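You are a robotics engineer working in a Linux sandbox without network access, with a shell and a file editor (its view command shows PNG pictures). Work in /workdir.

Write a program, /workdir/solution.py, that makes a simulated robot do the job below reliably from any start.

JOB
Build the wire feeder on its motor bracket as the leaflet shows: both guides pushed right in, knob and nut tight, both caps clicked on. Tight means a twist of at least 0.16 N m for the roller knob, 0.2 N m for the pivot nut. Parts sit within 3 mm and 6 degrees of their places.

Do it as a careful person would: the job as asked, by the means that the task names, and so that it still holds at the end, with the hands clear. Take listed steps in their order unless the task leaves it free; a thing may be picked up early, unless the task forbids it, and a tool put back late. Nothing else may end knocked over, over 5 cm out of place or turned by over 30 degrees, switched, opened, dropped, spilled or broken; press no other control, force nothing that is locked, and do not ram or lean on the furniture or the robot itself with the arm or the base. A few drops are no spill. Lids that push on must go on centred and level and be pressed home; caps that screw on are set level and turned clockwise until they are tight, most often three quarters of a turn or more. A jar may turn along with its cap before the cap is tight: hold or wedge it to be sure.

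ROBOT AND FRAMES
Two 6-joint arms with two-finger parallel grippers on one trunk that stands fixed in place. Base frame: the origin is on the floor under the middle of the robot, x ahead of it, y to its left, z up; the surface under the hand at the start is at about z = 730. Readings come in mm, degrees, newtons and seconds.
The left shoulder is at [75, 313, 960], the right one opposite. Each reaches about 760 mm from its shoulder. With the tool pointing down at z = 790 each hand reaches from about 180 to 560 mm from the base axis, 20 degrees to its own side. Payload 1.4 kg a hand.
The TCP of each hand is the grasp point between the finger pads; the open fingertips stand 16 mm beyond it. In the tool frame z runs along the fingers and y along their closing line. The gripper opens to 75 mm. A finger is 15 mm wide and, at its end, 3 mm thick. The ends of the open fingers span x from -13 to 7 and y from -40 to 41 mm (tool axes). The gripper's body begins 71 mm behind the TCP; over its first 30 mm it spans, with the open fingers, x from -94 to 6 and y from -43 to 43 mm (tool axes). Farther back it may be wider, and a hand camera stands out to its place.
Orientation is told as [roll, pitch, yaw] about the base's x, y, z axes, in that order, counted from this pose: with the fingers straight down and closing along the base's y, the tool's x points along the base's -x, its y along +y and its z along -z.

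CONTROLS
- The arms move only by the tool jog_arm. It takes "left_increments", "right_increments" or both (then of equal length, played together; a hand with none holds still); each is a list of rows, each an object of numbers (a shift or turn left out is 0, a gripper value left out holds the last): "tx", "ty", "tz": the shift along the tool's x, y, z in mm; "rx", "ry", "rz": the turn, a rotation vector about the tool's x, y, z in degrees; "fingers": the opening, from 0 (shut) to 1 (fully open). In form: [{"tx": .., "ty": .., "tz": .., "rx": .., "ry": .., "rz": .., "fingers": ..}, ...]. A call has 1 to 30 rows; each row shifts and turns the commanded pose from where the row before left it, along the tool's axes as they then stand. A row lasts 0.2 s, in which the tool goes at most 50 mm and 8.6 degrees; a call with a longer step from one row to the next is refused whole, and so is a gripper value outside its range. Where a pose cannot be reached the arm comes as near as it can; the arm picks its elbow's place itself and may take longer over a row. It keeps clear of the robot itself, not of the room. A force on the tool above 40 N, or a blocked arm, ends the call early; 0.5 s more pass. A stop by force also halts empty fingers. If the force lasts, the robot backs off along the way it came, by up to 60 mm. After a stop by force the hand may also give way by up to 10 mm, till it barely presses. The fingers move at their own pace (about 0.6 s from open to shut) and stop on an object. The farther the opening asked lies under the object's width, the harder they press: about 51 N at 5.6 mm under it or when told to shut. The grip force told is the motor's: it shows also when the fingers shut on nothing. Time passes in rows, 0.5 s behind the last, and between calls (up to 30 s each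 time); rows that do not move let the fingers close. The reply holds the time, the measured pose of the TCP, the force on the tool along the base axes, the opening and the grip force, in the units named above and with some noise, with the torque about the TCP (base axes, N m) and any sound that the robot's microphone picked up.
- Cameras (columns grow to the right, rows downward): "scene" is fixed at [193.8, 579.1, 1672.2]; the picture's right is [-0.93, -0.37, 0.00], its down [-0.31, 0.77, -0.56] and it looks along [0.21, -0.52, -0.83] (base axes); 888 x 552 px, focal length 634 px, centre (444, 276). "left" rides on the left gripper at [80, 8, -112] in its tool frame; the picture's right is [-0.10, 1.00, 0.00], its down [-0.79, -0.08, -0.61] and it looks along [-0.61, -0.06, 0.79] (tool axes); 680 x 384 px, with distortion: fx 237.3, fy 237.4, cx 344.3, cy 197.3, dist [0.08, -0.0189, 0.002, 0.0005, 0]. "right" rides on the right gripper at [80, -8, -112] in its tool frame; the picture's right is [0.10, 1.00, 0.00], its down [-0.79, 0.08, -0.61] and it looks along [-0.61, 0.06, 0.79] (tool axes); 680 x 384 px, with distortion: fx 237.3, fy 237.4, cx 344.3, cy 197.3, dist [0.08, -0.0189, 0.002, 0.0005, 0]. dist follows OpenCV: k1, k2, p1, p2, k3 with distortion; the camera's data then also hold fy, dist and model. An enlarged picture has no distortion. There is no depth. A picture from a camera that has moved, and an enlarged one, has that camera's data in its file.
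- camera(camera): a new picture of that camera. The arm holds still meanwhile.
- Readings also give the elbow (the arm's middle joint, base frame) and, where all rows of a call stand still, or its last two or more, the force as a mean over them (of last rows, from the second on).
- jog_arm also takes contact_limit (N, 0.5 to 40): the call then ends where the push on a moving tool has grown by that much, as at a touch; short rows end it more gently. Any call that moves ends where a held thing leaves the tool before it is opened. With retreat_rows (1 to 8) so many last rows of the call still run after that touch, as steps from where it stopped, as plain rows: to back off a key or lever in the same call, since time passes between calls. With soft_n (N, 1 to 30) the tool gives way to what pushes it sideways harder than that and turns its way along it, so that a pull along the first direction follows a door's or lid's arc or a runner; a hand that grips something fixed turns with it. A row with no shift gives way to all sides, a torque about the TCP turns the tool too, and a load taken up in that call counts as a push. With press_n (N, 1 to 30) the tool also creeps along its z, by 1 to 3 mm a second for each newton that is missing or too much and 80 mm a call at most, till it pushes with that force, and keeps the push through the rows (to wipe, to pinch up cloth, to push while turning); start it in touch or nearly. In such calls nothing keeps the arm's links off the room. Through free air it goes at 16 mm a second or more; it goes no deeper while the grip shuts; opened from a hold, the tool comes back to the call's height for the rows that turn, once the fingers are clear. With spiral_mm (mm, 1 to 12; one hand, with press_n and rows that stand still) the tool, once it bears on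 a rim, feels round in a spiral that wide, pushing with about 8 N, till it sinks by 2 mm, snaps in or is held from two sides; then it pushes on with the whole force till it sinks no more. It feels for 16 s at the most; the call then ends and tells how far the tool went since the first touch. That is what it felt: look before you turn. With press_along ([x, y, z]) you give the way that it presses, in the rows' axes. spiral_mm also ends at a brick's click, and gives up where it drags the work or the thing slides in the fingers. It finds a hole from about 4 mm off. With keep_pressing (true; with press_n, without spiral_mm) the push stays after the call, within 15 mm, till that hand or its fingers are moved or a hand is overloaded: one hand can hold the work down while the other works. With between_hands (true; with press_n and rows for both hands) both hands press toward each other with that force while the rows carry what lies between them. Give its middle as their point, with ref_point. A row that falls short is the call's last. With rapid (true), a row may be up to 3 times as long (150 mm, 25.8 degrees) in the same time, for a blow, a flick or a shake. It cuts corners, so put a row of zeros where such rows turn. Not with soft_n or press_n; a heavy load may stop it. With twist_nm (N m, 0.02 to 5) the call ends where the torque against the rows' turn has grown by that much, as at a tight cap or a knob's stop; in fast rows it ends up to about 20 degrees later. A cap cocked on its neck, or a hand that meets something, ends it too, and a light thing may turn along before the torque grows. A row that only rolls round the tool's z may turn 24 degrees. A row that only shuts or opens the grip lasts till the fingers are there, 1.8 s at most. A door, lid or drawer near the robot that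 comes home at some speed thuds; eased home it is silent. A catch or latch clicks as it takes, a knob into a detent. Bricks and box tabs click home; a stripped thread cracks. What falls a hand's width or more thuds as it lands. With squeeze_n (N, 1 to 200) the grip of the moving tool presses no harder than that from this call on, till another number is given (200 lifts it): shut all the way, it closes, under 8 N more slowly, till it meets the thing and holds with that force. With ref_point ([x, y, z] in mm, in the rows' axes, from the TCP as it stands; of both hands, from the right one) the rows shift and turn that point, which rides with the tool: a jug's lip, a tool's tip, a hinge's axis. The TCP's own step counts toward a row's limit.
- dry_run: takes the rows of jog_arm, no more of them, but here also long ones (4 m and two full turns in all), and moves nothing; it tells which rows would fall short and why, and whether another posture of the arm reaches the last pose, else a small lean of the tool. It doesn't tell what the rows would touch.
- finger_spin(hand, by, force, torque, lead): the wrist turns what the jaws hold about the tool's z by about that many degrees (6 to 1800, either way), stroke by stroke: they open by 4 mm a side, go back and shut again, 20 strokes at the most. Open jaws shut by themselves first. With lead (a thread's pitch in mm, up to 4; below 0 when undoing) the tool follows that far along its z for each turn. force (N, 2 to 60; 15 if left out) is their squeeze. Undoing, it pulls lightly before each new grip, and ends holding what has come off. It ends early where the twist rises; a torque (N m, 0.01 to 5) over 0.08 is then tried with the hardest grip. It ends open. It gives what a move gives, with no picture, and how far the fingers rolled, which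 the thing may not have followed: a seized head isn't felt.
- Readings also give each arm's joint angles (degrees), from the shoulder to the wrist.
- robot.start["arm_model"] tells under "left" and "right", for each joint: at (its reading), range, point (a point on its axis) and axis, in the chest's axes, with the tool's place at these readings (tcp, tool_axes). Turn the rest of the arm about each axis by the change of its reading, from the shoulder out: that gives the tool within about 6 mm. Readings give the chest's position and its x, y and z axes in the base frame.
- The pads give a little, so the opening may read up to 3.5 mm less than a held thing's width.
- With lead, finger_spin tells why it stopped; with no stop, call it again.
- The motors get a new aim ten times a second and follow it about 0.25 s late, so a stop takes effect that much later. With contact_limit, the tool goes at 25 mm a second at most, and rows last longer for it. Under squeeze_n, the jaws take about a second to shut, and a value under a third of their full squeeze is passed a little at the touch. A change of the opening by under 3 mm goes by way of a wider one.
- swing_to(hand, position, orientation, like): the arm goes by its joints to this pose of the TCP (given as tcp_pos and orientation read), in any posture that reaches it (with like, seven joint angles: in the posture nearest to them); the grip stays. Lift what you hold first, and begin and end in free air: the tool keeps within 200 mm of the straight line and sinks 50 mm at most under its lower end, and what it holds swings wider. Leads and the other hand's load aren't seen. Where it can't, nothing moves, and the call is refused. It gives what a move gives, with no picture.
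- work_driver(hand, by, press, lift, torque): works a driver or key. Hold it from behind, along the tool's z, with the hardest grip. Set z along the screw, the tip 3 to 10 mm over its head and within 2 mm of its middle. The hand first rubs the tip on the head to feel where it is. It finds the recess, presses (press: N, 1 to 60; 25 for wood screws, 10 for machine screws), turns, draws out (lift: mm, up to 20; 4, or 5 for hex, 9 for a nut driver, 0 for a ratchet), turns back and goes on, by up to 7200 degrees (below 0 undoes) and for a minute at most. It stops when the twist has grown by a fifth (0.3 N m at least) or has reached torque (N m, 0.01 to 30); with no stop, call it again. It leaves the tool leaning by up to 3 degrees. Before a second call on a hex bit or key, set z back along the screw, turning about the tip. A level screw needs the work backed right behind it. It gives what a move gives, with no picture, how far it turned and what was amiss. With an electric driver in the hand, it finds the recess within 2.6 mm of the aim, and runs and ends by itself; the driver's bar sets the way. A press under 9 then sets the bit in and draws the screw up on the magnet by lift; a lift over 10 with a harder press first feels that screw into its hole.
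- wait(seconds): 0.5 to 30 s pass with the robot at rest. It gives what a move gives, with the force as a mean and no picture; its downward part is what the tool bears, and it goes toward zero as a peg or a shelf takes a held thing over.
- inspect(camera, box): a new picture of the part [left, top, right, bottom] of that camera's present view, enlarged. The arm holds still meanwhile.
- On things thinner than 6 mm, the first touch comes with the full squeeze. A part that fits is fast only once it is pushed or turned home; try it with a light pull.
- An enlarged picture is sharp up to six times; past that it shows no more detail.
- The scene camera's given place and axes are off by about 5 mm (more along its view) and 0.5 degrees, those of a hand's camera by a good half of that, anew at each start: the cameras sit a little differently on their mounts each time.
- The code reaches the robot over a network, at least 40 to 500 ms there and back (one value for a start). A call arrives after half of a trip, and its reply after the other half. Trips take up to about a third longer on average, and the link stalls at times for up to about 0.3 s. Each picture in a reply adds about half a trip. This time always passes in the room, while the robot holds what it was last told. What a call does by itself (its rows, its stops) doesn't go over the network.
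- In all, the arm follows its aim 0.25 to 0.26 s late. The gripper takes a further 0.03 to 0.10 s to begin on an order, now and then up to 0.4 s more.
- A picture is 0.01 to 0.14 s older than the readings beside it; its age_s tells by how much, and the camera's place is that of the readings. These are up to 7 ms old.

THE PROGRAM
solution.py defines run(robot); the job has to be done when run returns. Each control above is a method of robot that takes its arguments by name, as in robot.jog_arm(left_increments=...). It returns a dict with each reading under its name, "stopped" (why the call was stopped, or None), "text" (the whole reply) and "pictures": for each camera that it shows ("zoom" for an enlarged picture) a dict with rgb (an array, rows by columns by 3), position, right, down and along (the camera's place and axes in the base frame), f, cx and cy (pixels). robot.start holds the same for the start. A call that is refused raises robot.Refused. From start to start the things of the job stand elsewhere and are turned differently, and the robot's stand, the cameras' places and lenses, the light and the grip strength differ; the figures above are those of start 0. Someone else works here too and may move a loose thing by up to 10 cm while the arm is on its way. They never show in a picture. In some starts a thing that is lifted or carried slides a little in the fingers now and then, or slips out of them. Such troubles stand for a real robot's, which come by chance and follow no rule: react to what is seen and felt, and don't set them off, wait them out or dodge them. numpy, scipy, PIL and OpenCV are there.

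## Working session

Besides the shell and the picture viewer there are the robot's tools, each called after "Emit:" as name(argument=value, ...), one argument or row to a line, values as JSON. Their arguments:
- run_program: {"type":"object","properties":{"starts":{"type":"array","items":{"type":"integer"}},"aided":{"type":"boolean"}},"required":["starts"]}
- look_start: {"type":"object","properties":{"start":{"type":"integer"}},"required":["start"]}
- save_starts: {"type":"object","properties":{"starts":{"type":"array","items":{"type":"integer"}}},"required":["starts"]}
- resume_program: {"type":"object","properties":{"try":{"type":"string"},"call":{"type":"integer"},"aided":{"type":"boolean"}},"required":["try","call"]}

Start 0 reads:
time: 0.0
left_tcp_pos: [240.8, 489.9, 972.9]
left_orientation: [0.8, 1.0, 0.5]
left_force: [0.0, -0.3, -0.4]
left_torque: [0.06, 0.02, -0.01]
left_gripper_width: 75.2
left_gripper_force: 0.0
left_joint angles: [-39.6, 5.1, 0.0, 101.1, 74.1, 91.3, -39.0]
left_elbow: [93.1, 328.1, 1223.1]
right_tcp_pos: [278.2, -437.7, 972.3]
right_orientation: [-1.0, 0.8, -0.3]
right_force: [-0.3, -0.3, -0.3]
right_torque: [0.02, -0.03, 0.02]
right_gripper_width: 75.2
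right_gripper_force: 0.1
right_joint angles: [-27.0, 5.5, 0.0, 100.7, 74.1, 91.2, -26.7]
right_elbow: [100.2, -321.2, 1222.8]
chest position: [0.0, -0.1, 959.9]
chest axes: [[1.0, -0.0002, 0.0], [0.0002, 1.0, 0.0], [0.0, 0.0, 1.0]]
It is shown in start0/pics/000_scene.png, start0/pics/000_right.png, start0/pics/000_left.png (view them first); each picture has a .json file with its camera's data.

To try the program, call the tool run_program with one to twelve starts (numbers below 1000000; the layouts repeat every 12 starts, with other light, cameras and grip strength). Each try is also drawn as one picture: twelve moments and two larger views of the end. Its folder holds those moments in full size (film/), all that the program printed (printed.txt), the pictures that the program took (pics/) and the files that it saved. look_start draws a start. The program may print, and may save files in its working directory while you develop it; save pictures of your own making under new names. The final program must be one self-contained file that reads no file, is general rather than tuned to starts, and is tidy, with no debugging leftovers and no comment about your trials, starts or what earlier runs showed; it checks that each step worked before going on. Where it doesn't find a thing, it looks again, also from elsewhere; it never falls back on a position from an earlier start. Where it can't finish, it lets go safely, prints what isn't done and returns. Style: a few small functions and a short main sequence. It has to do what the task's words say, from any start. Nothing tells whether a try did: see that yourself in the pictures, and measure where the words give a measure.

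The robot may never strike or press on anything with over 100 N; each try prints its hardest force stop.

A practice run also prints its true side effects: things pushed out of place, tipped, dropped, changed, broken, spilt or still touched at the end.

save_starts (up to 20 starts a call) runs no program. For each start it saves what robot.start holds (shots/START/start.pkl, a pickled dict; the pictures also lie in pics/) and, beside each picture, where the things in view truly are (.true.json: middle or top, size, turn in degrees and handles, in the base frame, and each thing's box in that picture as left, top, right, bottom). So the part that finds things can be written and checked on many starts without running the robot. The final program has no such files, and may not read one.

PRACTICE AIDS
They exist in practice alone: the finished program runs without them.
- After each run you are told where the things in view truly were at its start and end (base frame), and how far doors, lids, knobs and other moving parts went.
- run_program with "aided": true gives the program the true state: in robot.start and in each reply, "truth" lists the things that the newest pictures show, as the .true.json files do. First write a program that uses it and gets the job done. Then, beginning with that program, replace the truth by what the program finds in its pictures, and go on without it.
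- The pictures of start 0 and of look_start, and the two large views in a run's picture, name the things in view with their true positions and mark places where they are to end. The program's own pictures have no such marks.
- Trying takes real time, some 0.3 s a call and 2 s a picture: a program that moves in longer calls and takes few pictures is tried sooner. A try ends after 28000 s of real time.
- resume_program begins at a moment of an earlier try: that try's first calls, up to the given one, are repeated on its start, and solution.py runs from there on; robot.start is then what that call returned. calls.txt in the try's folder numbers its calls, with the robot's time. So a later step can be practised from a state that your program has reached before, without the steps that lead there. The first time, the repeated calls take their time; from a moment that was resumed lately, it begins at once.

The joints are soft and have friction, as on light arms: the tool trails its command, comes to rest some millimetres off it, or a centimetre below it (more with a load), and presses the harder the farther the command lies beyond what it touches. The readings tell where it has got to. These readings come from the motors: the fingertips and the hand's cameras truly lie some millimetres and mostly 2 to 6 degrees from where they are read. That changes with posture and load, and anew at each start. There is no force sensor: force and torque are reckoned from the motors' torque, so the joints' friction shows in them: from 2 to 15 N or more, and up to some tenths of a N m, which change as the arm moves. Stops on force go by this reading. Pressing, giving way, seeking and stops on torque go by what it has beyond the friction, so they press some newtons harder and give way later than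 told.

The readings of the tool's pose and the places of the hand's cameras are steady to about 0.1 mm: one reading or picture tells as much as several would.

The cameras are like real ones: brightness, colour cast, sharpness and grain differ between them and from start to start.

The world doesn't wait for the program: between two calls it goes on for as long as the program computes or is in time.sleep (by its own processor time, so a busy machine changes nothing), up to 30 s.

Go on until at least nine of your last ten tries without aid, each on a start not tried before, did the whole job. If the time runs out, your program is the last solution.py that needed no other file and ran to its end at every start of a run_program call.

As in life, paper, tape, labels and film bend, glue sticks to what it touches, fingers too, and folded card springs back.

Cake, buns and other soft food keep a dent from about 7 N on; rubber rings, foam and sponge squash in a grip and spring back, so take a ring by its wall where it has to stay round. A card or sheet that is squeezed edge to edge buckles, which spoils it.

```bash
cd /workdir && ls -laR . | head -50 && cat start0/pics/*.json
```

```text
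.:
total 16
drwxr-xr-x  4 agent agent 4096 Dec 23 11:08 .
drwxr-xr-x 22 root  root  4096 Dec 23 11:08 ..
drwxr-xr-x  2 agent agent 4096 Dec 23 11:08 pics
drwxr-xr-x  3 agent agent 4096 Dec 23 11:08 start0

./pics:
total 8
drwxr-xr-x 2 agent agent 4096 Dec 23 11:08 .
drwxr-xr-x 4 agent agent 4096 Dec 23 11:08 ..

./start0:
total 12
drwxr-xr-x 3 agent agent 4096 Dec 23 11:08 .
drwxr-xr-x 4 agent agent 4096 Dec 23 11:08 ..
drwxr-xr-x 2 agent agent 4096 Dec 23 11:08 pics

./start0/pics:
total 1308
drwxr-xr-x 2 agent agent   4096 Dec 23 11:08 .
drwxr-xr-x 3 agent agent   4096 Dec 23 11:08 ..
-rw-r--r-- 1 agent agent    270 Jan  1  1970 000_left.json
-rw-r--r-- 1 agent agent 307785 Jan  1  1970 000_left.png
-rw-r--r-- 1 agent agent    272 Jan  1  1970 000_right.json
-rw-r--r-- 1 agent agent 340120 Jan  1  1970 000_right.png
-rw-r--r-- 1 agent agent    197 Jan  1  1970 000_scene.json
-rw-r--r-- 1 agent agent 660766 Jan  1  1970 000_scene.png
{"position": [162.7, 494.5, 1086.0], "right": [0.0891, 0.996, 0.0132], "down": [0.7983, -0.0793, 0.5969], "along": [0.5956, -0.0427, -0.8022], "f": 237.3, "cx": 344.3, "cy": 197.3, "fy": 237.4, "dist": [0.08, -0.0189, 0.002, 0.0005, 0], "model": "radial", "age_s": 0.11}{"position": [200.4, -443.0, 1085.7], "right": [-0.0923, 0.9956, -0.0157], "down": [0.7964, 0.0834, 0.599], "along": [0.5976, 0.0428, -0.8006], "f": 237.3, "cx": 344.3, "cy": 197.3, "fy": 237.4, "dist": [0.08, -0.0189, 0.002, 0.0005, 0], "model": "radial", "age_s": 0.109}{"position": [193.8, 579.1, 1672.2], "right": [-0.9279, -0.3729, 0.0], "down": [-0.3098, 0.7707, -0.5568], "along": [0.2077, -0.5167, -0.8306], "f": 634.1, "cx": 444.0, "cy": 276.0, "age_s": 0.083}
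```

View /workdir/start0/pics/000_scene.png

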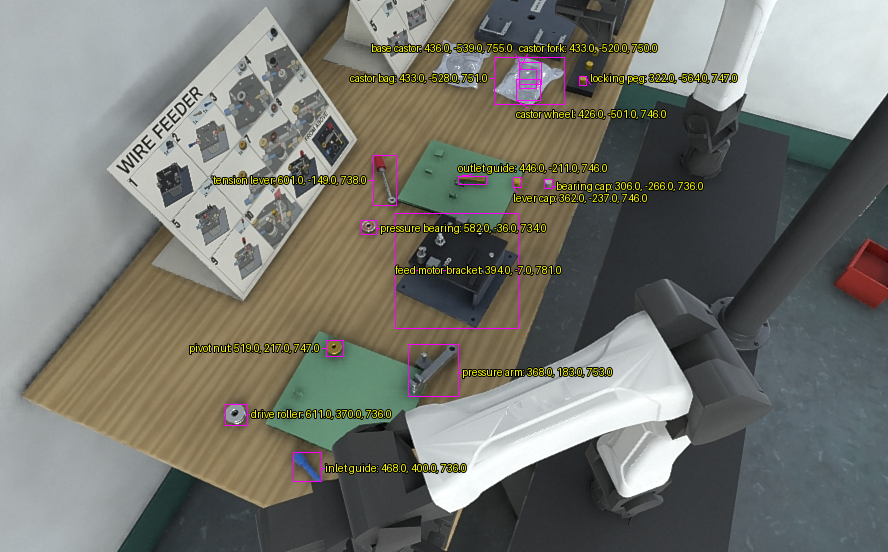

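View /workdir/start0/pics/000_right.png

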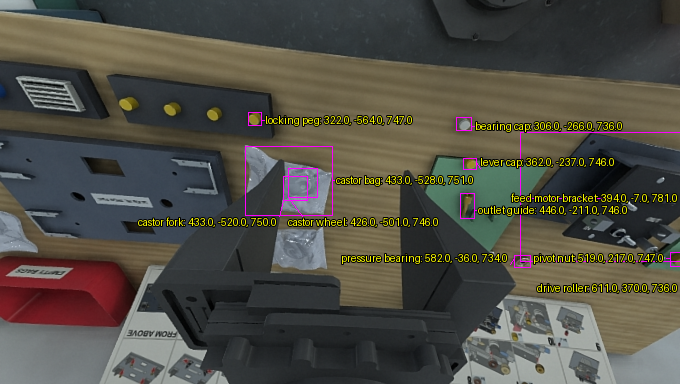

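View /workdir/start0/pics/000_left.png

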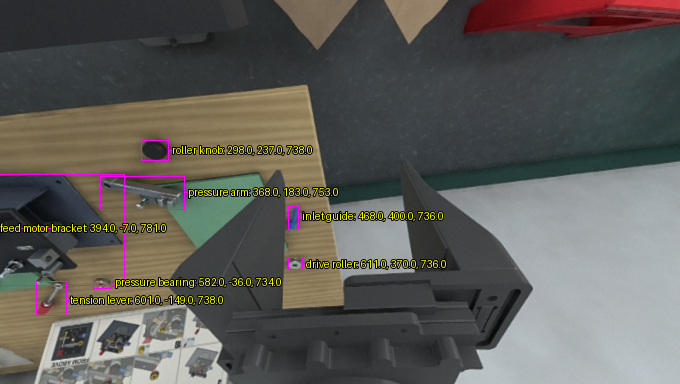

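Emit:
save_starts(
  starts=[0,1,2,3,4,5,6,7,8,9,10,11],
)

```text
shots/0: start.pkl, pics/000_scene.true.json, pics/000_right.true.json, pics/000_left.true.json
shots/1: start.pkl, pics/000_scene.true.json, pics/000_right.true.json, pics/000_left.true.json
shots/2: start.pkl, pics/000_scene.true.json, pics/000_right.true.json, pics/000_left.true.json
shots/3: start.pkl, pics/000_scene.true.json, pics/000_right.true.json, pics/000_left.true.json
shots/4: start.pkl, pics/000_scene.true.json, pics/000_right.true.json, pics/000_left.true.json
shots/5: start.pkl, pics/000_scene.true.json, pics/000_right.true.json, pics/000_left.true.json
shots/6: start.pkl, pics/000_scene.true.json, pics/000_right.true.json, pics/000_left.true.json
shots/7: start.pkl, pics/000_scene.true.json, pics/000_right.true.json, pics/000_left.true.json
shots/8: start.pkl, pics/000_scene.true.json, pics/000_right.true.json, pics/000_left.true.json
shots/9: start.pkl, pics/000_scene.true.json, pics/000_right.true.json, pics/000_left.true.json
shots/10: start.pkl, pics/000_scene.true.json, pics/000_right.true.json, pics/000_left.true.json
shots/11: start.pkl, pics/000_scene.true.json, pics/000_right.true.json, pics/000_left.true.json
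```

```bash
cd /workdir && nproc && free -g && python3 -c "import sys,numpy,scipy,cv2,PIL;print(sys.version,numpy.__version__,scipy.__version__,cv2.__version__,PIL.__version__)"; pip list 2>/dev/null; which gcc g++ cc
```

```text
2
               total        used        free      shared  buff/cache   available
Mem:               3           0           3           0           0           3
Swap:              0           0           0
3.13.15 (main, Aug  5 2026, 12:25:43) [GCC 15.3.0] 2.3.5 1.16.1 4.12.0 12.3.0which: no gcc in (/usr/local/sbin:/usr/local/bin:/usr/sbin:/usr/bin:/sbin:/bin)
which: no g++ in (/usr/local/sbin:/usr/local/bin:/usr/sbin:/usr/bin:/sbin:/bin)
which: no cc in (/usr/local/sbin:/usr/local/bin:/usr/sbin:/usr/bin:/sbin:/bin)
```

```bash
cd /workdir && ls -R shots/0 && cat shots/0/pics/000_scene.true.json; echo; python3 -c "
import pickle,pprint
d=pickle.load(open('shots/0/start.pkl','rb'))
for k,v in d.items():
    if k=='pictures':
        for c,p in v.items(): print(c,{a:(b if a!='rgb' else b.shape) for a,b in p.items()})
    else: print(k,v)
"
```

```text
shots/0:
pics
start.pkl

shots/0/pics:
000_left.json
000_left.png
000_left.true.json
000_right.json
000_right.png
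000_right.true.json
000_scene.json
000_scene.png
000_scene.true.json
{"time_s": 0.0, "things": [{"name": "feed motor bracket", "centre": [394.0, -7.0, 781.0], "size": [170.0, 160.0, 102.0], "yaw": 84.0, "tilt": 0, "foot_top_z": [730.0, 832.0], "box": [395, 213, 518, 328]}, {"name": "drive roller", "centre": [611.0, 370.0, 736.0], "size": [30.0, 30.0, 12.0], "yaw": 93.0, "tilt": 0, "foot_top_z": [730.0, 742.0], "box": [225, 404, 247, 425]}, {"name": "inlet guide", "centre": [468.0, 400.0, 736.0], "size": [54.0, 14.0, 14.0], "yaw": -22.0, "tilt": 12, "foot_top_z": [725.0, 746.0], "box": [293, 452, 321, 481]}, {"name": "outlet guide", "centre": [446.0, -211.0, 746.0], "size": [54.0, 14.0, 14.0], "yaw": -168.0, "tilt": 12, "foot_top_z": [735.0, 756.0], "box": [458, 176, 486, 184]}, {"name": "pressure arm", "centre": [368.0, 183.0, 753.0], "size": [111.0, 40.0, 29.0], "yaw": 72.0, "tilt": 10, "foot_top_z": [728.0, 777.0], "box": [408, 344, 458, 396]}, {"name": "pressure bearing", "centre": [582.0, -36.0, 734.0], "size": [26.0, 26.0, 9.0], "yaw": -13.0, "tilt": 0, "foot_top_z": [730.0, 739.0], "box": [361, 220, 376, 234]}, {"name": "tension lever", "centre": [601.0, -149.0, 738.0], "size": [20.0, 118.0, 20.0], "yaw": -140.0, "tilt": 12, "foot_top_z": [723.0, 753.0], "box": [373, 155, 396, 205]}, {"name": "roller knob", "centre": [298.0, 237.0, 738.0], "size": [27.0, 27.0, 17.0], "yaw": -139.0, "tilt": 0, "foot_top_z": [730.0, 747.0]}, {"name": "pivot nut", "centre": [519.0, 217.0, 747.0], "size": [25.0, 25.0, 15.0], "yaw": 74.0, "tilt": 0, "foot_top_z": [740.0, 755.0], "box": [326, 340, 343, 356]}, {"name": "bearing cap", "centre": [306.0, -266.0, 736.0], "size": [14.0, 14.0, 12.0], "yaw": -108.0, "tilt": 0, "foot_top_z": [730.0, 742.0], "box": [544, 179, 552, 188]}, {"name":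 "lever cap", "centre": [362.0, -237.0, 746.0], "size": [14.0, 14.0, 12.0], "yaw": -179.0, "tilt": 0, "foot_top_z": [740.0, 752.0], "box": [513, 177, 521, 187]}, {"name": "locking peg", "centre": [322.0, -564.0, 747.0], "size": [14.0, 14.0, 25.0], "yaw": -90.0, "tilt": 0, "foot_top_z": [735.0, 760.0], "box": [579, 76, 586, 85]}, {"name": "castor wheel", "centre": [426.0, -501.0, 746.0], "moves": "turns", "axis": [-0.01, 0.22, 0.98], "pivot": [426.0, -501.0, 746.0], "now": -0.1, "shut_open": [0.0, 360.0], "box": [516, 79, 540, 100]}, {"name": "castor bag", "centre": [433.0, -528.0, 751.0], "corners": [[493.0, -462.0, 749.0], [390.0, -450.0, 764.0], [368.0, -588.0, 743.0], [481.0, -602.0, 741.0]], "top_z": 785.0, "box": [494, 57, 564, 104]}, {"name": "castor fork", "centre": [433.0, -520.0, 750.0], "moves": "turns", "axis": [0.1, 0.97, -0.22], "pivot": [436.0, -534.0, 754.0], "now": -1.6, "shut_open": [0.0, 360.0], "box": [519, 69, 536, 88]}, {"name": "base castor", "centre": [436.0, -539.0, 755.0], "size": [50.0, 50.0, 4.0], "yaw": 174.0, "tilt": 103, "foot_top_z": [730.0, 780.0], "box": [519, 62, 541, 84]}]}
stopped None
text time: 0.0
left_tcp_pos: [240.8, 489.9, 972.9]
left_orientation: [0.8, 1.0, 0.5]
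left_force: [0.0, -0.3, -0.4]
left_torque: [0.06, 0.02, -0.01]
left_gripper_width: 75.2
left_gripper_force: 0.0
left_joint angles: [-39.6, 5.1, 0.0, 101.1, 74.1, 91.3, -39.0]
left_elbow: [93.1, 328.1, 1223.1]
right_tcp_pos: [278.2, -437.7, 972.3]
right_orientation: [-1.0, 0.8, -0.3]
right_force: [-0.3, -0.3, -0.3]
right_torque: [0.02, -0.03, 0.02]
right_gripper_width: 75.2
right_gripper_force: 0.1
right_joint angles: [-27.0, 5.5, 0.0, 100.7, 74.1, 91.2, -26.7]
right_elbow: [100.2, -321.2, 1222.8]
chest position: [0.0, -0.1, 959.9]
chest axes: [[1.0, -0.0002, 0.0], [0.0002, 1.0, 0.0], [0.0, 0.0, 1.0]]
time 0.0
left_tcp_pos [240.8, 489.9, 972.9]
left_orientation [0.8, 1.0, 0.5]
left_force [0.0, -0.3, -0.4]
left_torque [0.06, 0.02, -0.01]
left_gripper_width 75.2
left_gripper_force 0.0
left_joint angles [-39.6, 5.1, 0.0, 101.1, 74.1, 91.3, -39.0]
left_elbow [93.1, 328.1, 1223.1]
right_tcp_pos [278.2, -437.7, 972.3]
right_orientation [-1.0, 0.8, -0.3]
right_force [-0.3, -0.3, -0.3]
right_torque [0.02, -0.03, 0.02]
right_gripper_width 75.2
right_gripper_force 0.1
right_joint angles [-27.0, 5.5, 0.0, 100.7, 74.1, 91.2, -26.7]
right_elbow [100.2, -321.2, 1222.8]
chest position [0.0, -0.1, 959.9]
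chest axes [[1.0, -0.0002, 0.0], [0.0002, 1.0, 0.0], [0.0, 0.0, 1.0]]
scene {'position': array([ 193.8,  579.1, 1672.2]), 'right': array([-0.9279, -0.3729,  0.    ]), 'down': array([-0.3098,  0.7707, -0.5568]), 'along': array([ 0.2077, -0.5167, -0.8306]), 'f': 634.1, 'cx': 444.0, 'cy': 276.0, 'age_s': 0.083, 'rgb': (552, 888, 3)}
right {'position': array([ 200.4, -443. , 1085.7]), 'right': array([-0.0923,  0.9956, -0.0157]), 'down': array([0.7964, 0.0834, 0.599 ]), 'along': array([ 0.5976,  0.0428, -0.8006]), 'f': 237.3, 'cx': 344.3, 'cy': 197.3, 'fy': 237.4, 'dist': array([ 0.08  , -0.0189,  0.002 ,  0.0005,  0.    ]), 'model': 'radial', 'age_s': 0.109, 'rgb': (384, 680, 3)}
left {'position': array([ 162.7,  494.5, 1086. ]), 'right': array([0.0891, 0.996 , 0.0132]), 'down': array([ 0.7983, -0.0793,  0.5969]), 'along': array([ 0.5956, -0.0427, -0.8022]), 'f': 237.3, 'cx': 344.3, 'cy': 197.3, 'fy': 237.4, 'dist': array([ 0.08  , -0.0189,  0.002 ,  0.0005,  0.    ]), 'model': 'radial', 'age_s': 0.11, 'rgb': (384, 680, 3)}
arm_model {'left': {'at': [-39.56, 5.06, 0.0, 101.08, 74.09, 91.28, -39.04], 'range': [[-148.0, 173.0], [-88.0, 118.0], [0.0, 0.0], [2.0, 175.0], [-88.0, 88.0], [2.0, 178.0], [-118.0, 118.0]], 'point': [[60.0, 300.0, -40.9], [75.4, 312.7, 0.0], [75.4, 312.7, 0.0], [93.4, 327.5, 263.0], [287.7, 488.1, 252.5], [317.9, 513.0, 178.3], [286.8, 488.4, 143.2]], 'axis': [[0.0, 0.0, -1.0], [-0.6369, 0.771, 0.0], [0.0, 0.0, 0.0], [-0.6369, 0.771, 0.0], [-0.6369, 0.771, 0.0], [0.7709, 0.6369, -0.004], [0.0173, -0.0146, 0.9997]], 'slides': [False, False, False, False, False, False, False], 'tcp': [240.6, 489.9, 13.0], 'tool_axes': [[-0.9998, -0.0091, 0.0171], [-0.0089, 0.9999, 0.0148], [-0.0173, 0.0146, -0.9997]]}, 'right': {'at': [-27.02, 5.49, 0.0, 100.69, 74.1, 91.24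, -26.75], 'range': [[-148.0, 173.0], [-88.0, 118.0], [0.0, 0.0], [2.0, 175.0], [-88.0, 88.0], [2.0, 178.0], [-118.0, 118.0]], 'point': [[60.0, -300.0, -40.9], [77.8, -309.1, 0.0], [77.8, -309.1, 0.0], [100.3, -320.5, 262.8], [324.8, -435.0, 252.2], [359.7, -452.8, 178.0], [324.0, -435.5, 142.9]], 'axis': [[0.0, 0.0, 1.0], [0.4543, 0.8909, 0.0], [0.0, 0.0, 0.0], [0.4543, 0.8909, 0.0], [0.4543, 0.8909, 0.0], [-0.8909, 0.4543, 0.0048], [-0.0141, -0.0172, -0.9998]], 'slides': [False, False, False, False, False, False, False], 'tcp': [278.2, -437.5, 12.5], 'tool_axes': [[-0.9999, 0.0048, 0.014], [0.0046, 0.9998, -0.0172], [-0.0141, -0.0172, -0.9998]]}}
```

```bash
cd /workdir && mkdir -p dev/v && python3 -c "
from PIL import Image
for g in range(3):
    W=Image.new('RGB',(888*2,552*2))
    for i in range(4):
        W.paste(Image.open(f'shots/{g*4+i}/pics/000_scene.png'),((i%2)*888,(i//2)*552))
    W.save(f'dev/v/scenes{g}.png')
"
```

```text
(no output)
```

View /workdir/dev/v/scenes0.png

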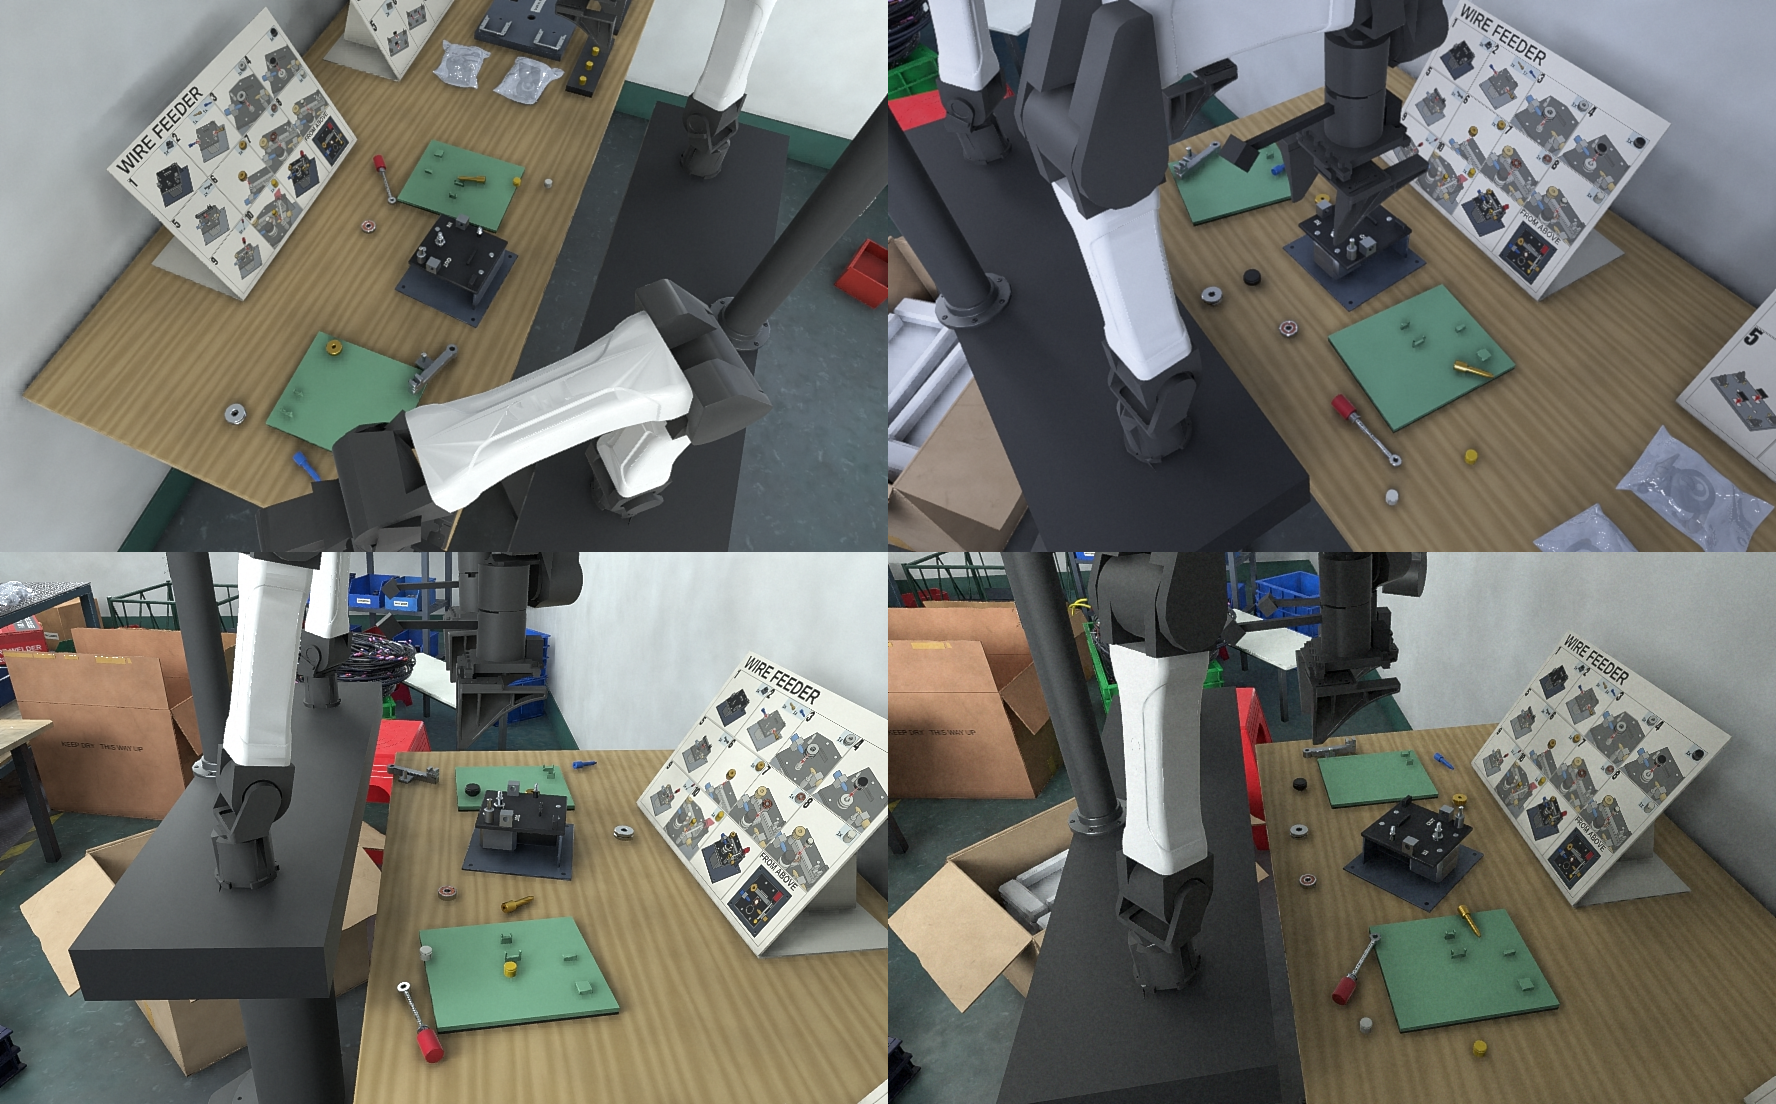

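View /workdir/dev/v/scenes1.png

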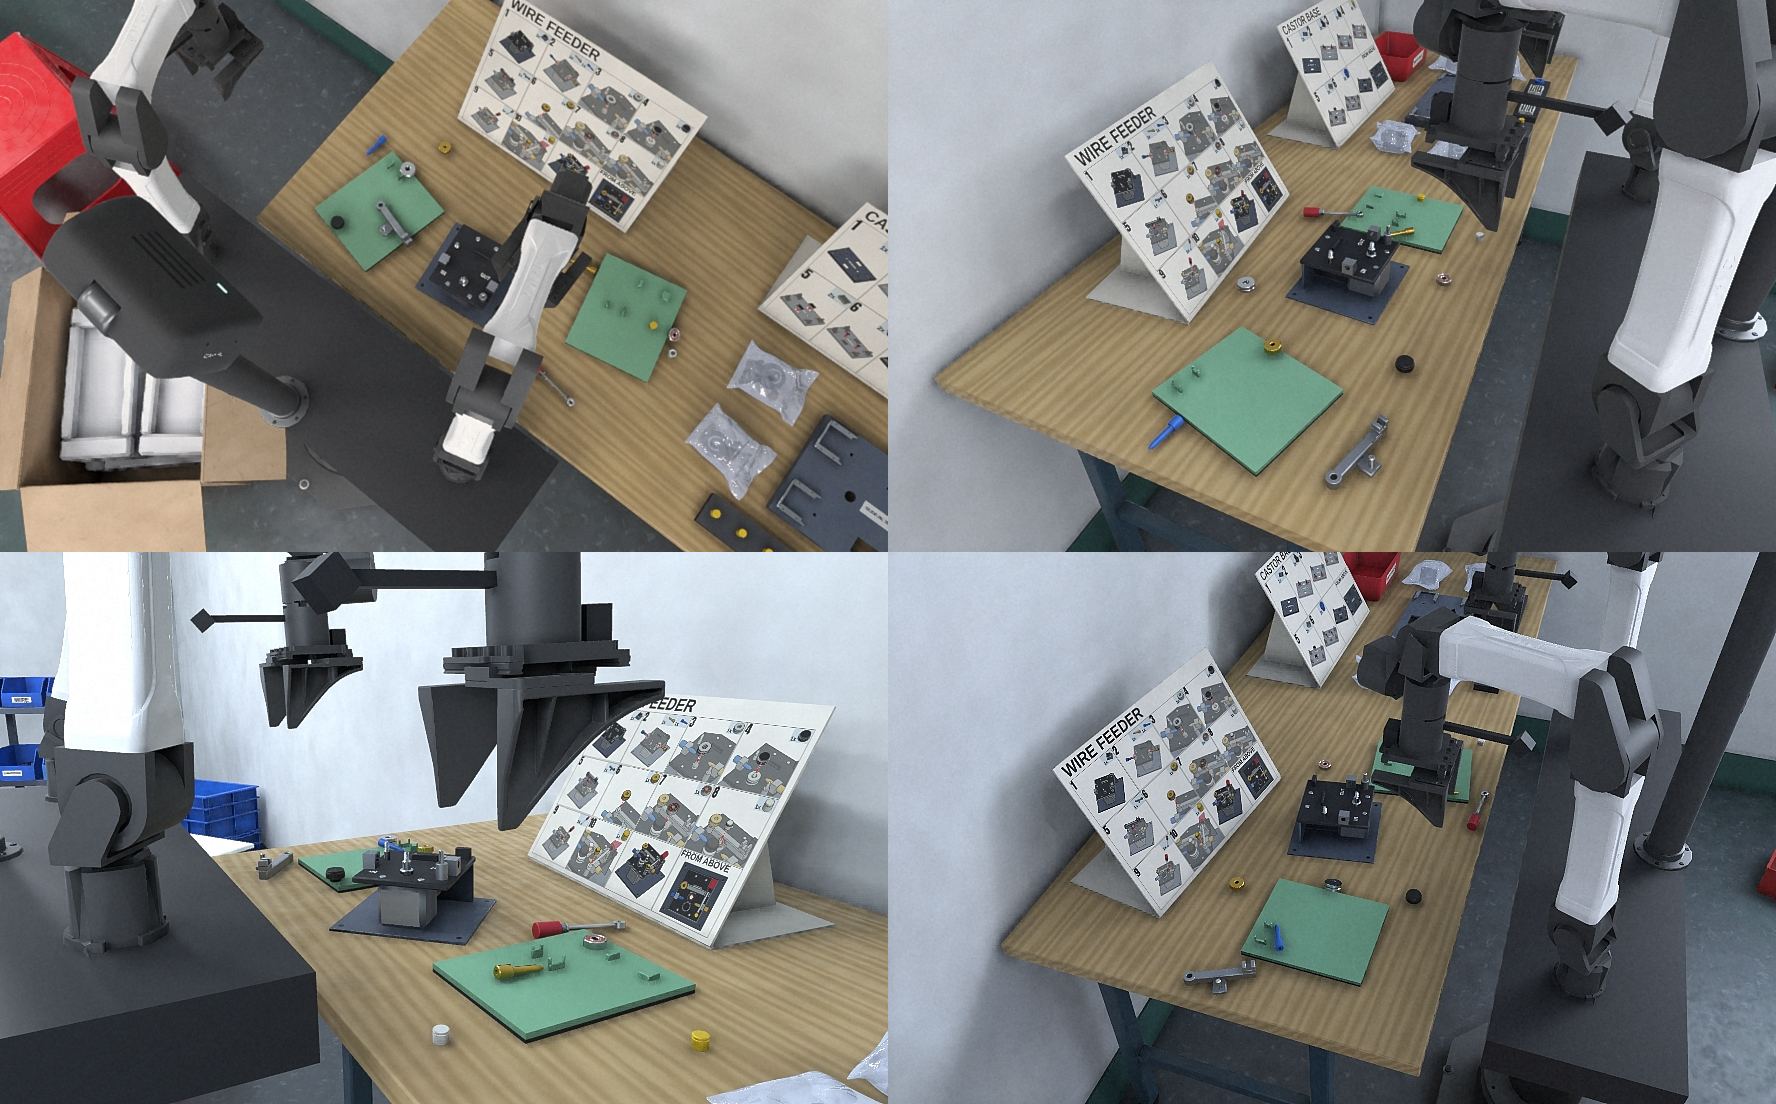

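View /workdir/dev/v/scenes2.png

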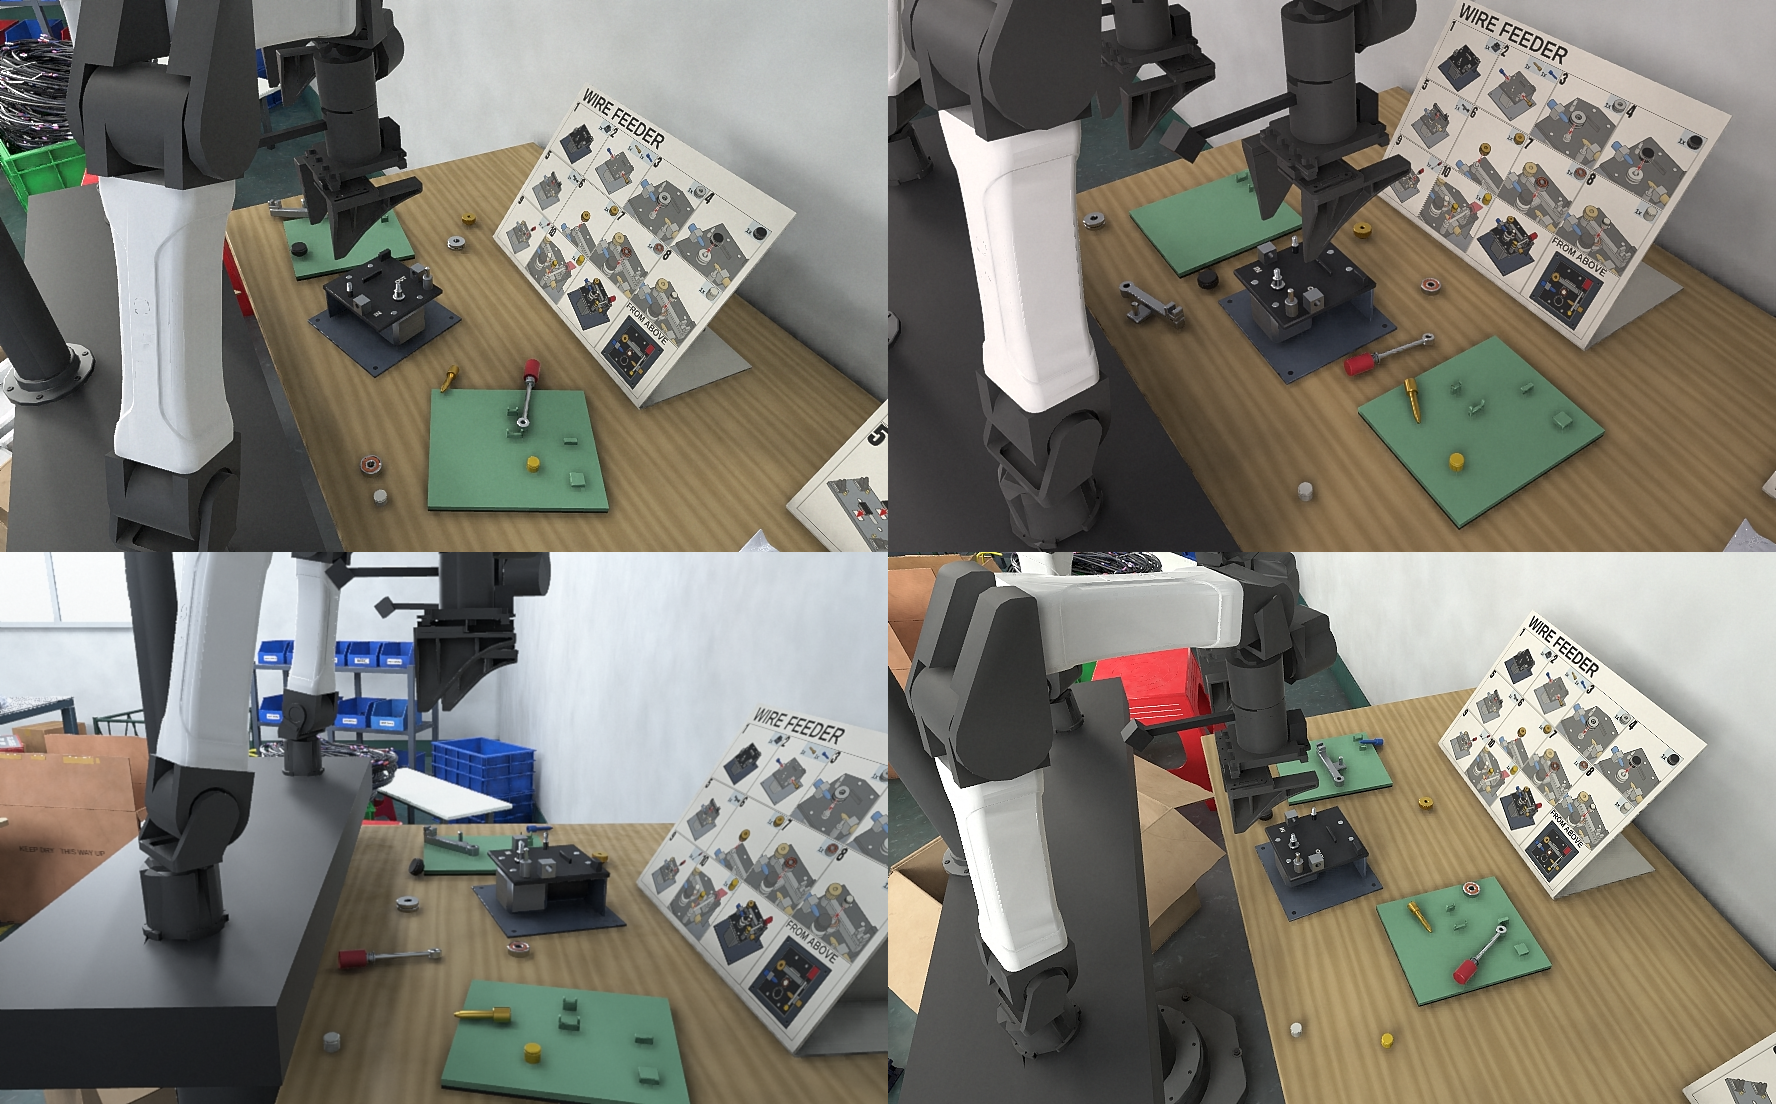

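```bash
cd /workdir && cat > dev/tr.py <<'E'
import json,glob,pickle
names=['feed motor bracket','inlet guide','outlet guide','drive roller','roller knob','pressure arm','pivot nut','pressure bearing','bearing cap','tension lever','lever cap']
def truth(s):
    T={}
    for f in glob.glob(f'/workdir/shots/{s}/pics/*.true.json'):
        for t in json.load(open(f))['things']: T[t['name']]=t
    return T
if __name__=='__main__':
  for n in names:
    print(n)
    for s in range(12):
        t=truth(s).get(n)
        if t: print('  ',s,t['centre'],t['yaw'],t['tilt'],t['foot_top_z'])
  for s in range(12):
    d=pickle.load(open(f'/workdir/shots/{s}/start.pkl','rb'))
    print(s,d['left_tcp_pos'],d['right_tcp_pos'],d['chest position'],d['pictures']['scene']['position'],d['pictures']['scene']['f'],d['pictures']['left']['f'],d['pictures']['left']['cx'],d['pictures']['left']['dist'][:2])
E
python3 dev/tr.py
cat > solution.py <<'E'
def run(robot):
    for box in ([500,0,850,350],[540,20,700,120],[640,60,830,190],[490,90,660,200],[620,130,790,250],[490,150,650,260],[580,200,740,340],[330,220,520,385]):
        r=robot.inspect(camera='scene',box=box)
        print(r['text'], {k:(v if k!='rgb' else v.shape) for k,v in r['pictures']['zoom'].items()})
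E
```

```text
feed motor bracket
   0 [394.0, -7.0, 781.0] 84.0 0 [730.0, 832.0]
   1 [463.0, -117.0, 781.0] -87.0 0 [730.0, 832.0]
   2 [404.0, -28.0, 781.0] -102.0 0 [730.0, 832.0]
   3 [415.0, -29.0, 781.0] 42.0 0 [730.0, 832.0]
   4 [363.0, -101.0, 781.0] -83.0 0 [730.0, 832.0]
   5 [482.0, -23.0, 781.0] -92.0 0 [730.0, 832.0]
   6 [422.0, -55.0, 781.0] -45.0 0 [730.0, 832.0]
   7 [508.0, -21.0, 781.0] -80.0 0 [730.0, 832.0]
   8 [361.0, 54.0, 781.0] 18.0 0 [730.0, 832.0]
   9 [410.0, -110.0, 781.0] -90.0 0 [730.0, 832.0]
   10 [425.0, 26.0, 781.0] -78.0 0 [730.0, 832.0]
   11 [426.0, -57.0, 781.0] -83.0 0 [730.0, 832.0]
inlet guide
   0 [468.0, 400.0, 736.0] -22.0 12 [725.0, 746.0]
   1 [487.0, 124.0, 746.0] -164.0 7 [735.0, 756.0]
   2 [566.0, 283.0, 736.0] -154.0 12 [725.0, 746.0]
   3 [560.0, 261.0, 736.0] 112.0 43 [723.0, 748.0]
   4 [462.0, 225.0, 736.0] -7.0 146 [723.0, 748.0]
   5 [578.0, 370.0, 736.0] -102.0 12 [725.0, 746.0]
   6 [515.0, 224.0, 746.0] 109.0 6 [736.0, 755.0]
   7 [512.0, 274.0, 746.0] 117.0 6 [736.0, 755.0]
   8 [483.0, 391.0, 736.0] -154.0 56 [724.0, 748.0]
   9 [563.0, 148.0, 736.0] 121.0 12 [725.0, 746.0]
   10 [473.0, 369.0, 736.0] -155.0 12 [725.0, 746.0]
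   11 [620.0, 223.0, 745.0] 9.0 19 [729.0, 761.0]
outlet guide
   0 [446.0, -211.0, 746.0] -168.0 12 [735.0, 756.0]
   1 [456.0, -394.0, 746.0] 127.0 12 [735.0, 756.0]
   2 [383.0, -188.0, 736.0] -143.0 6 [726.0, 745.0]
   3 [449.0, -187.0, 746.0] 99.0 12 [735.0, 756.0]
   4 [512.0, -262.0, 736.0] -81.0 6 [726.0, 745.0]
   5 [445.0, -179.0, 746.0] -146.0 12 [735.0, 756.0]
   6 [422.0, -286.0, 746.0] 177.0 6 [736.0, 755.0]
   7 [332.0, -174.0, 746.0] 20.0 12 [735.0, 756.0]
   8 [389.0, -104.0, 741.0] 44.0 15 [729.0, 754.0]
   9 [426.0, -305.0, 746.0] 62.0 12 [735.0, 756.0]
   10 [317.0, -267.0, 746.0] -10.0 6 [736.0, 755.0]
   11 [544.0, -212.0, 746.0] 102.0 12 [735.0, 756.0]
drive roller
   0 [611.0, 370.0, 736.0] 93.0 0 [730.0, 742.0]
   1 [236.0, -65.0, 736.0] -176.0 0 [730.0, 742.0]
   2 [572.0, 2.0, 736.0] -159.0 0 [730.0, 742.0]
   3 [242.0, 78.0, 736.0] -37.0 0 [730.0, 742.0]
   4 [458.0, 136.0, 746.0] -88.0 0 [740.0, 752.0]
   5 [636.0, 63.0, 736.0] -162.0 0 [730.0, 742.0]
   6 [542.0, 298.0, 736.0] 126.0 0 [730.0, 742.0]
   7 [465.0, 132.0, 741.0] -161.0 23 [728.0, 754.0]
   8 [545.0, 180.0, 736.0] 37.0 0 [730.0, 742.0]
   9 [261.0, 226.0, 736.0] -21.0 0 [730.0, 742.0]
   10 [239.0, 23.0, 736.0] -164.0 0 [730.0, 742.0]
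   11 [483.0, 318.0, 736.0] -112.0 0 [730.0, 742.0]
roller knob
   0 [298.0, 237.0, 738.0] -139.0 0 [730.0, 747.0]
   1 [303.0, -70.0, 738.0] 81.0 0 [730.0, 747.0]
   2 [337.0, 140.0, 748.0] -90.0 0 [740.0, 757.0]
   3 [263.0, 225.0, 738.0] 164.0 0 [730.0, 747.0]
   4 [282.0, 175.0, 748.0] -74.0 0 [740.0, 757.0]
   5 [333.0, 133.0, 738.0] 40.0 0 [730.0, 747.0]
   6 [374.0, 107.0, 748.0] -13.0 0 [740.0, 757.0]
   7 [326.0, 113.0, 738.0] 152.0 0 [730.0, 747.0]
   8 [290.0, 263.0, 748.0] 170.0 0 [740.0, 757.0]
   9 [336.0, 11.0, 738.0] 64.0 0 [730.0, 747.0]
   10 [251.0, 149.0, 743.0] -102.0 60 [722.0, 764.0]
   11 [370.0, 84.0, 738.0] 54.0 0 [730.0, 747.0]
pressure arm
   0 [368.0, 183.0, 753.0] 72.0 10 [728.0, 777.0]
   1 [366.0, 235.0, 754.0] -159.0 0 [740.0, 769.0]
   2 [222.0, 230.0, 744.0] -31.0 0 [730.0, 759.0]
   3 [340.0, 337.0, 744.0] 3.0 0 [730.0, 759.0]
   4 [339.0, 88.0, 754.0] -107.0 0 [740.0, 769.0]
   5 [329.0, 305.0, 744.0] -107.0 0 [730.0, 759.0]
   6 [318.0, 245.0, 744.0] -128.0 0 [730.0, 759.0]
   7 [568.0, 378.0, 744.0] -154.0 0 [730.0, 759.0]
   8 [330.0, 394.0, 750.0] 140.0 12 [726.0, 773.0]
   9 [245.0, 9.0, 744.0] -73.0 0 [730.0, 759.0]
   10 [313.0, 253.0, 754.0] 138.0 0 [740.0, 769.0]
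   11 [527.0, 169.0, 754.0] 96.0 0 [740.0, 769.0]
pivot nut
   0 [519.0, 217.0, 747.0] 74.0 0 [740.0, 755.0]
   1 [493.0, 12.0, 737.0] -4.0 0 [730.0, 745.0]
   2 [440.0, 120.0, 747.0] 38.0 0 [740.0, 755.0]
   3 [542.0, 119.0, 737.0] 112.0 0 [730.0, 745.0]
   4 [545.0, 108.0, 737.0] 137.0 0 [730.0, 745.0]
   5 [518.0, 187.0, 747.0] 127.0 0 [740.0, 755.0]
   6 [549.0, 168.0, 747.0] -165.0 0 [740.0, 755.0]
   7 [625.0, 182.0, 737.0] -2.0 0 [730.0, 745.0]
   8 [599.0, 235.0, 737.0] -35.0 0 [730.0, 745.0]
   9 [564.0, -17.0, 737.0] -21.0 0 [730.0, 745.0]
   10 [542.0, 199.0, 737.0] -168.0 0 [730.0, 745.0]
   11 [655.0, 24.0, 737.0] 48.0 0 [730.0, 745.0]
pressure bearing
   0 [582.0, -36.0, 734.0] -13.0 0 [730.0, 739.0]
   1 [295.0, -183.0, 734.0] -86.0 0 [730.0, 739.0]
   2 [286.0, -161.0, 734.0] 139.0 0 [730.0, 739.0]
   3 [239.0, -50.0, 734.0] 109.0 0 [730.0, 739.0]
   4 [503.0, -479.0, 740.0] -82.0 28 [730.0, 751.0]
   5 [335.0, -89.0, 734.0] -12.0 0 [730.0, 739.0]
   6 [537.0, -262.0, 744.0] -88.0 0 [740.0, 749.0]
   7 [591.0, -196.0, 734.0] 125.0 0 [730.0, 739.0]
   8 [250.0, -179.0, 734.0] 10.0 0 [730.0, 739.0]
   9 [571.0, -161.0, 734.0] -62.0 0 [730.0, 739.0]
   10 [373.0, -110.0, 734.0] -67.0 0 [730.0, 739.0]
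   11 [640.0, -185.0, 744.0] 77.0 0 [740.0, 749.0]
bearing cap
   0 [306.0, -266.0, 736.0] -108.0 0 [730.0, 742.0]
   1 [257.0, -464.0, 736.0] -141.0 0 [730.0, 742.0]
   2 [258.0, -306.0, 746.0] -8.0 0 [740.0, 752.0]
   3 [272.0, -321.0, 736.0] 140.0 0 [730.0, 742.0]
   4 [472.0, -497.0, 736.0] -105.0 180 [730.0, 742.0]
   5 [307.0, -243.0, 736.0] -92.0 0 [730.0, 742.0]
   6 [299.0, -346.0, 736.0] 138.0 0 [730.0, 742.0]
   7 [296.0, -380.0, 736.0] -9.0 0 [730.0, 742.0]
   8 [244.0, -224.0, 736.0] 9.0 0 [730.0, 742.0]
   9 [271.0, -328.0, 736.0] 139.0 0 [730.0, 742.0]
   10 [177.0, -295.0, 736.0] -1.0 0 [730.0, 742.0]
   11 [324.0, -323.0, 736.0] -17.0 0 [730.0, 742.0]
tension lever
   0 [601.0, -149.0, 738.0] -140.0 12 [723.0, 753.0]
   1 [285.0, -379.0, 738.0] 5.0 12 [723.0, 753.0]
   2 [249.0, -405.0, 738.0] -161.0 12 [723.0, 753.0]
   3 [281.0, -234.0, 742.0] 143.0 4 [729.0, 755.0]
   4 [284.0, -346.0, 738.0] -7.0 12 [723.0, 753.0]
   5 [587.0, -197.0, 742.0] -74.0 2 [730.0, 755.0]
   6 [563.0, -206.0, 738.0] 80.0 12 [723.0, 753.0]
   7 [261.0, -154.0, 738.0] -3.0 12 [723.0, 753.0]
   8 [470.0, -173.0, 744.0] -39.0 4 [730.0, 757.0]
   9 [455.0, -227.0, 738.0] 84.0 12 [723.0, 753.0]
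   10 [224.0, -131.0, 738.0] 104.0 12 [723.0, 753.0]
   11 [602.0, -294.0, 748.0] 121.0 12 [733.0, 763.0]
lever cap
   0 [362.0, -237.0, 746.0] -179.0 0 [740.0, 752.0]
   1 [369.0, -481.0, 736.0] -7.0 0 [730.0, 742.0]
   2 [356.0, -337.0, 746.0] 100.0 0 [740.0, 752.0]
   3 [393.0, -374.0, 736.0] -60.0 0 [730.0, 742.0]
   4 [492.0, -438.0, 746.0] -79.0 0 [740.0, 752.0]
   5 [446.0, -318.0, 746.0] 73.0 0 [740.0, 752.0]
   6 [485.0, -461.0, 736.0] -177.0 0 [730.0, 742.0]
   7 [368.0, -295.0, 746.0] 52.0 0 [740.0, 752.0]
   8 [417.0, -267.0, 746.0] -149.0 0 [740.0, 752.0]
   9 [412.0, -391.0, 746.0] 115.0 0 [740.0, 752.0]
   10 [356.0, -331.0, 746.0] -136.0 0 [740.0, 752.0]
   11 [432.0, -371.0, 736.0] 14.0 0 [730.0, 742.0]
0 [240.8, 489.9, 972.9] [278.2, -437.7, 972.3] [0.0, -0.1, 959.9] [ 193.8  579.1 1672.2] 634.1 237.3 344.3 [ 0.08   -0.0189]
1 [264.1, 64.8, 975.6] [297.0, -260.1, 1020.5] [-0.1, -0.0, 960.1] [   3.9 -686.2 1482.1] 654.9 237.3 344.3 [ 0.08   -0.0189]
2 [302.7, 131.9, 975.0] [302.9, -138.7, 974.2] [0.0, -0.1, 959.9] [ 267.8 -955.5 1267.7] 689.1 237.3 344.3 [ 0.08   -0.0189]
3 [304.3, 137.7, 975.7] [256.4, -82.5, 1020.1] [-0.0, 0.0, 960.1] [ 163.2 -756.6 1351.3] 611.2 237.3 344.3 [ 0.08   -0.0189]
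4 [291.2, 421.7, 1020.3] [332.0, -213.9, 974.4] [0.1, 0.1, 960.0] [ 2.000e+00 -3.207e+02  2.172e+03] 758.3 237.3 344.3 [ 0.08   -0.0189]
5 [249.5, 111.2, 1019.6] [275.9, -446.8, 1005.5] [-0.1, -0.0, 960.1] [ 189.9  727.8 1371.3] 598.4 237.3 344.3 [ 0.08   -0.0189]
6 [312.3, 112.1, 976.1] [256.0, -471.9, 972.4] [0.0, 0.0, 960.0] [  22.2 -862.  1056.6] 746.7 237.3 344.3 [ 0.08   -0.0189]
7 [286.2, 177.4, 1017.9] [276.2, -438.8, 971.0] [-0.1, 0.1, 960.1] [ 188.8  999.4 1694.1] 758.3 237.3 344.3 [ 0.08   -0.0189]
8 [301.2, 258.9, 1031.9] [270.7, -29.9, 976.0] [0.3, -0.1, 960.1] [ 130.6 -608.7 1361.3] 622.7 237.3 344.3 [ 0.08   -0.0189]
9 [272.6, 41.7, 974.7] [329.7, -217.7, 974.0] [-0.0, -0.1, 960.0] [  56.9 -699.7 1390.4] 758.3 237.3 344.3 [ 0.08   -0.0189]
10 [294.7, 162.1, 997.7] [264.3, -85.4, 1030.6] [-0.2, -0.0, 960.0] [ 271.7 -855.6 1110.6] 703.6 237.3 344.3 [ 0.08   -0.0189]
11 [315.4, 107.1, 975.7] [306.0, -130.4, 975.2] [0.2, -0.1, 960.0] [ 275.2 -664.  1449.4] 573.6 237.3 344.3 [ 0.08   -0.0189]
```

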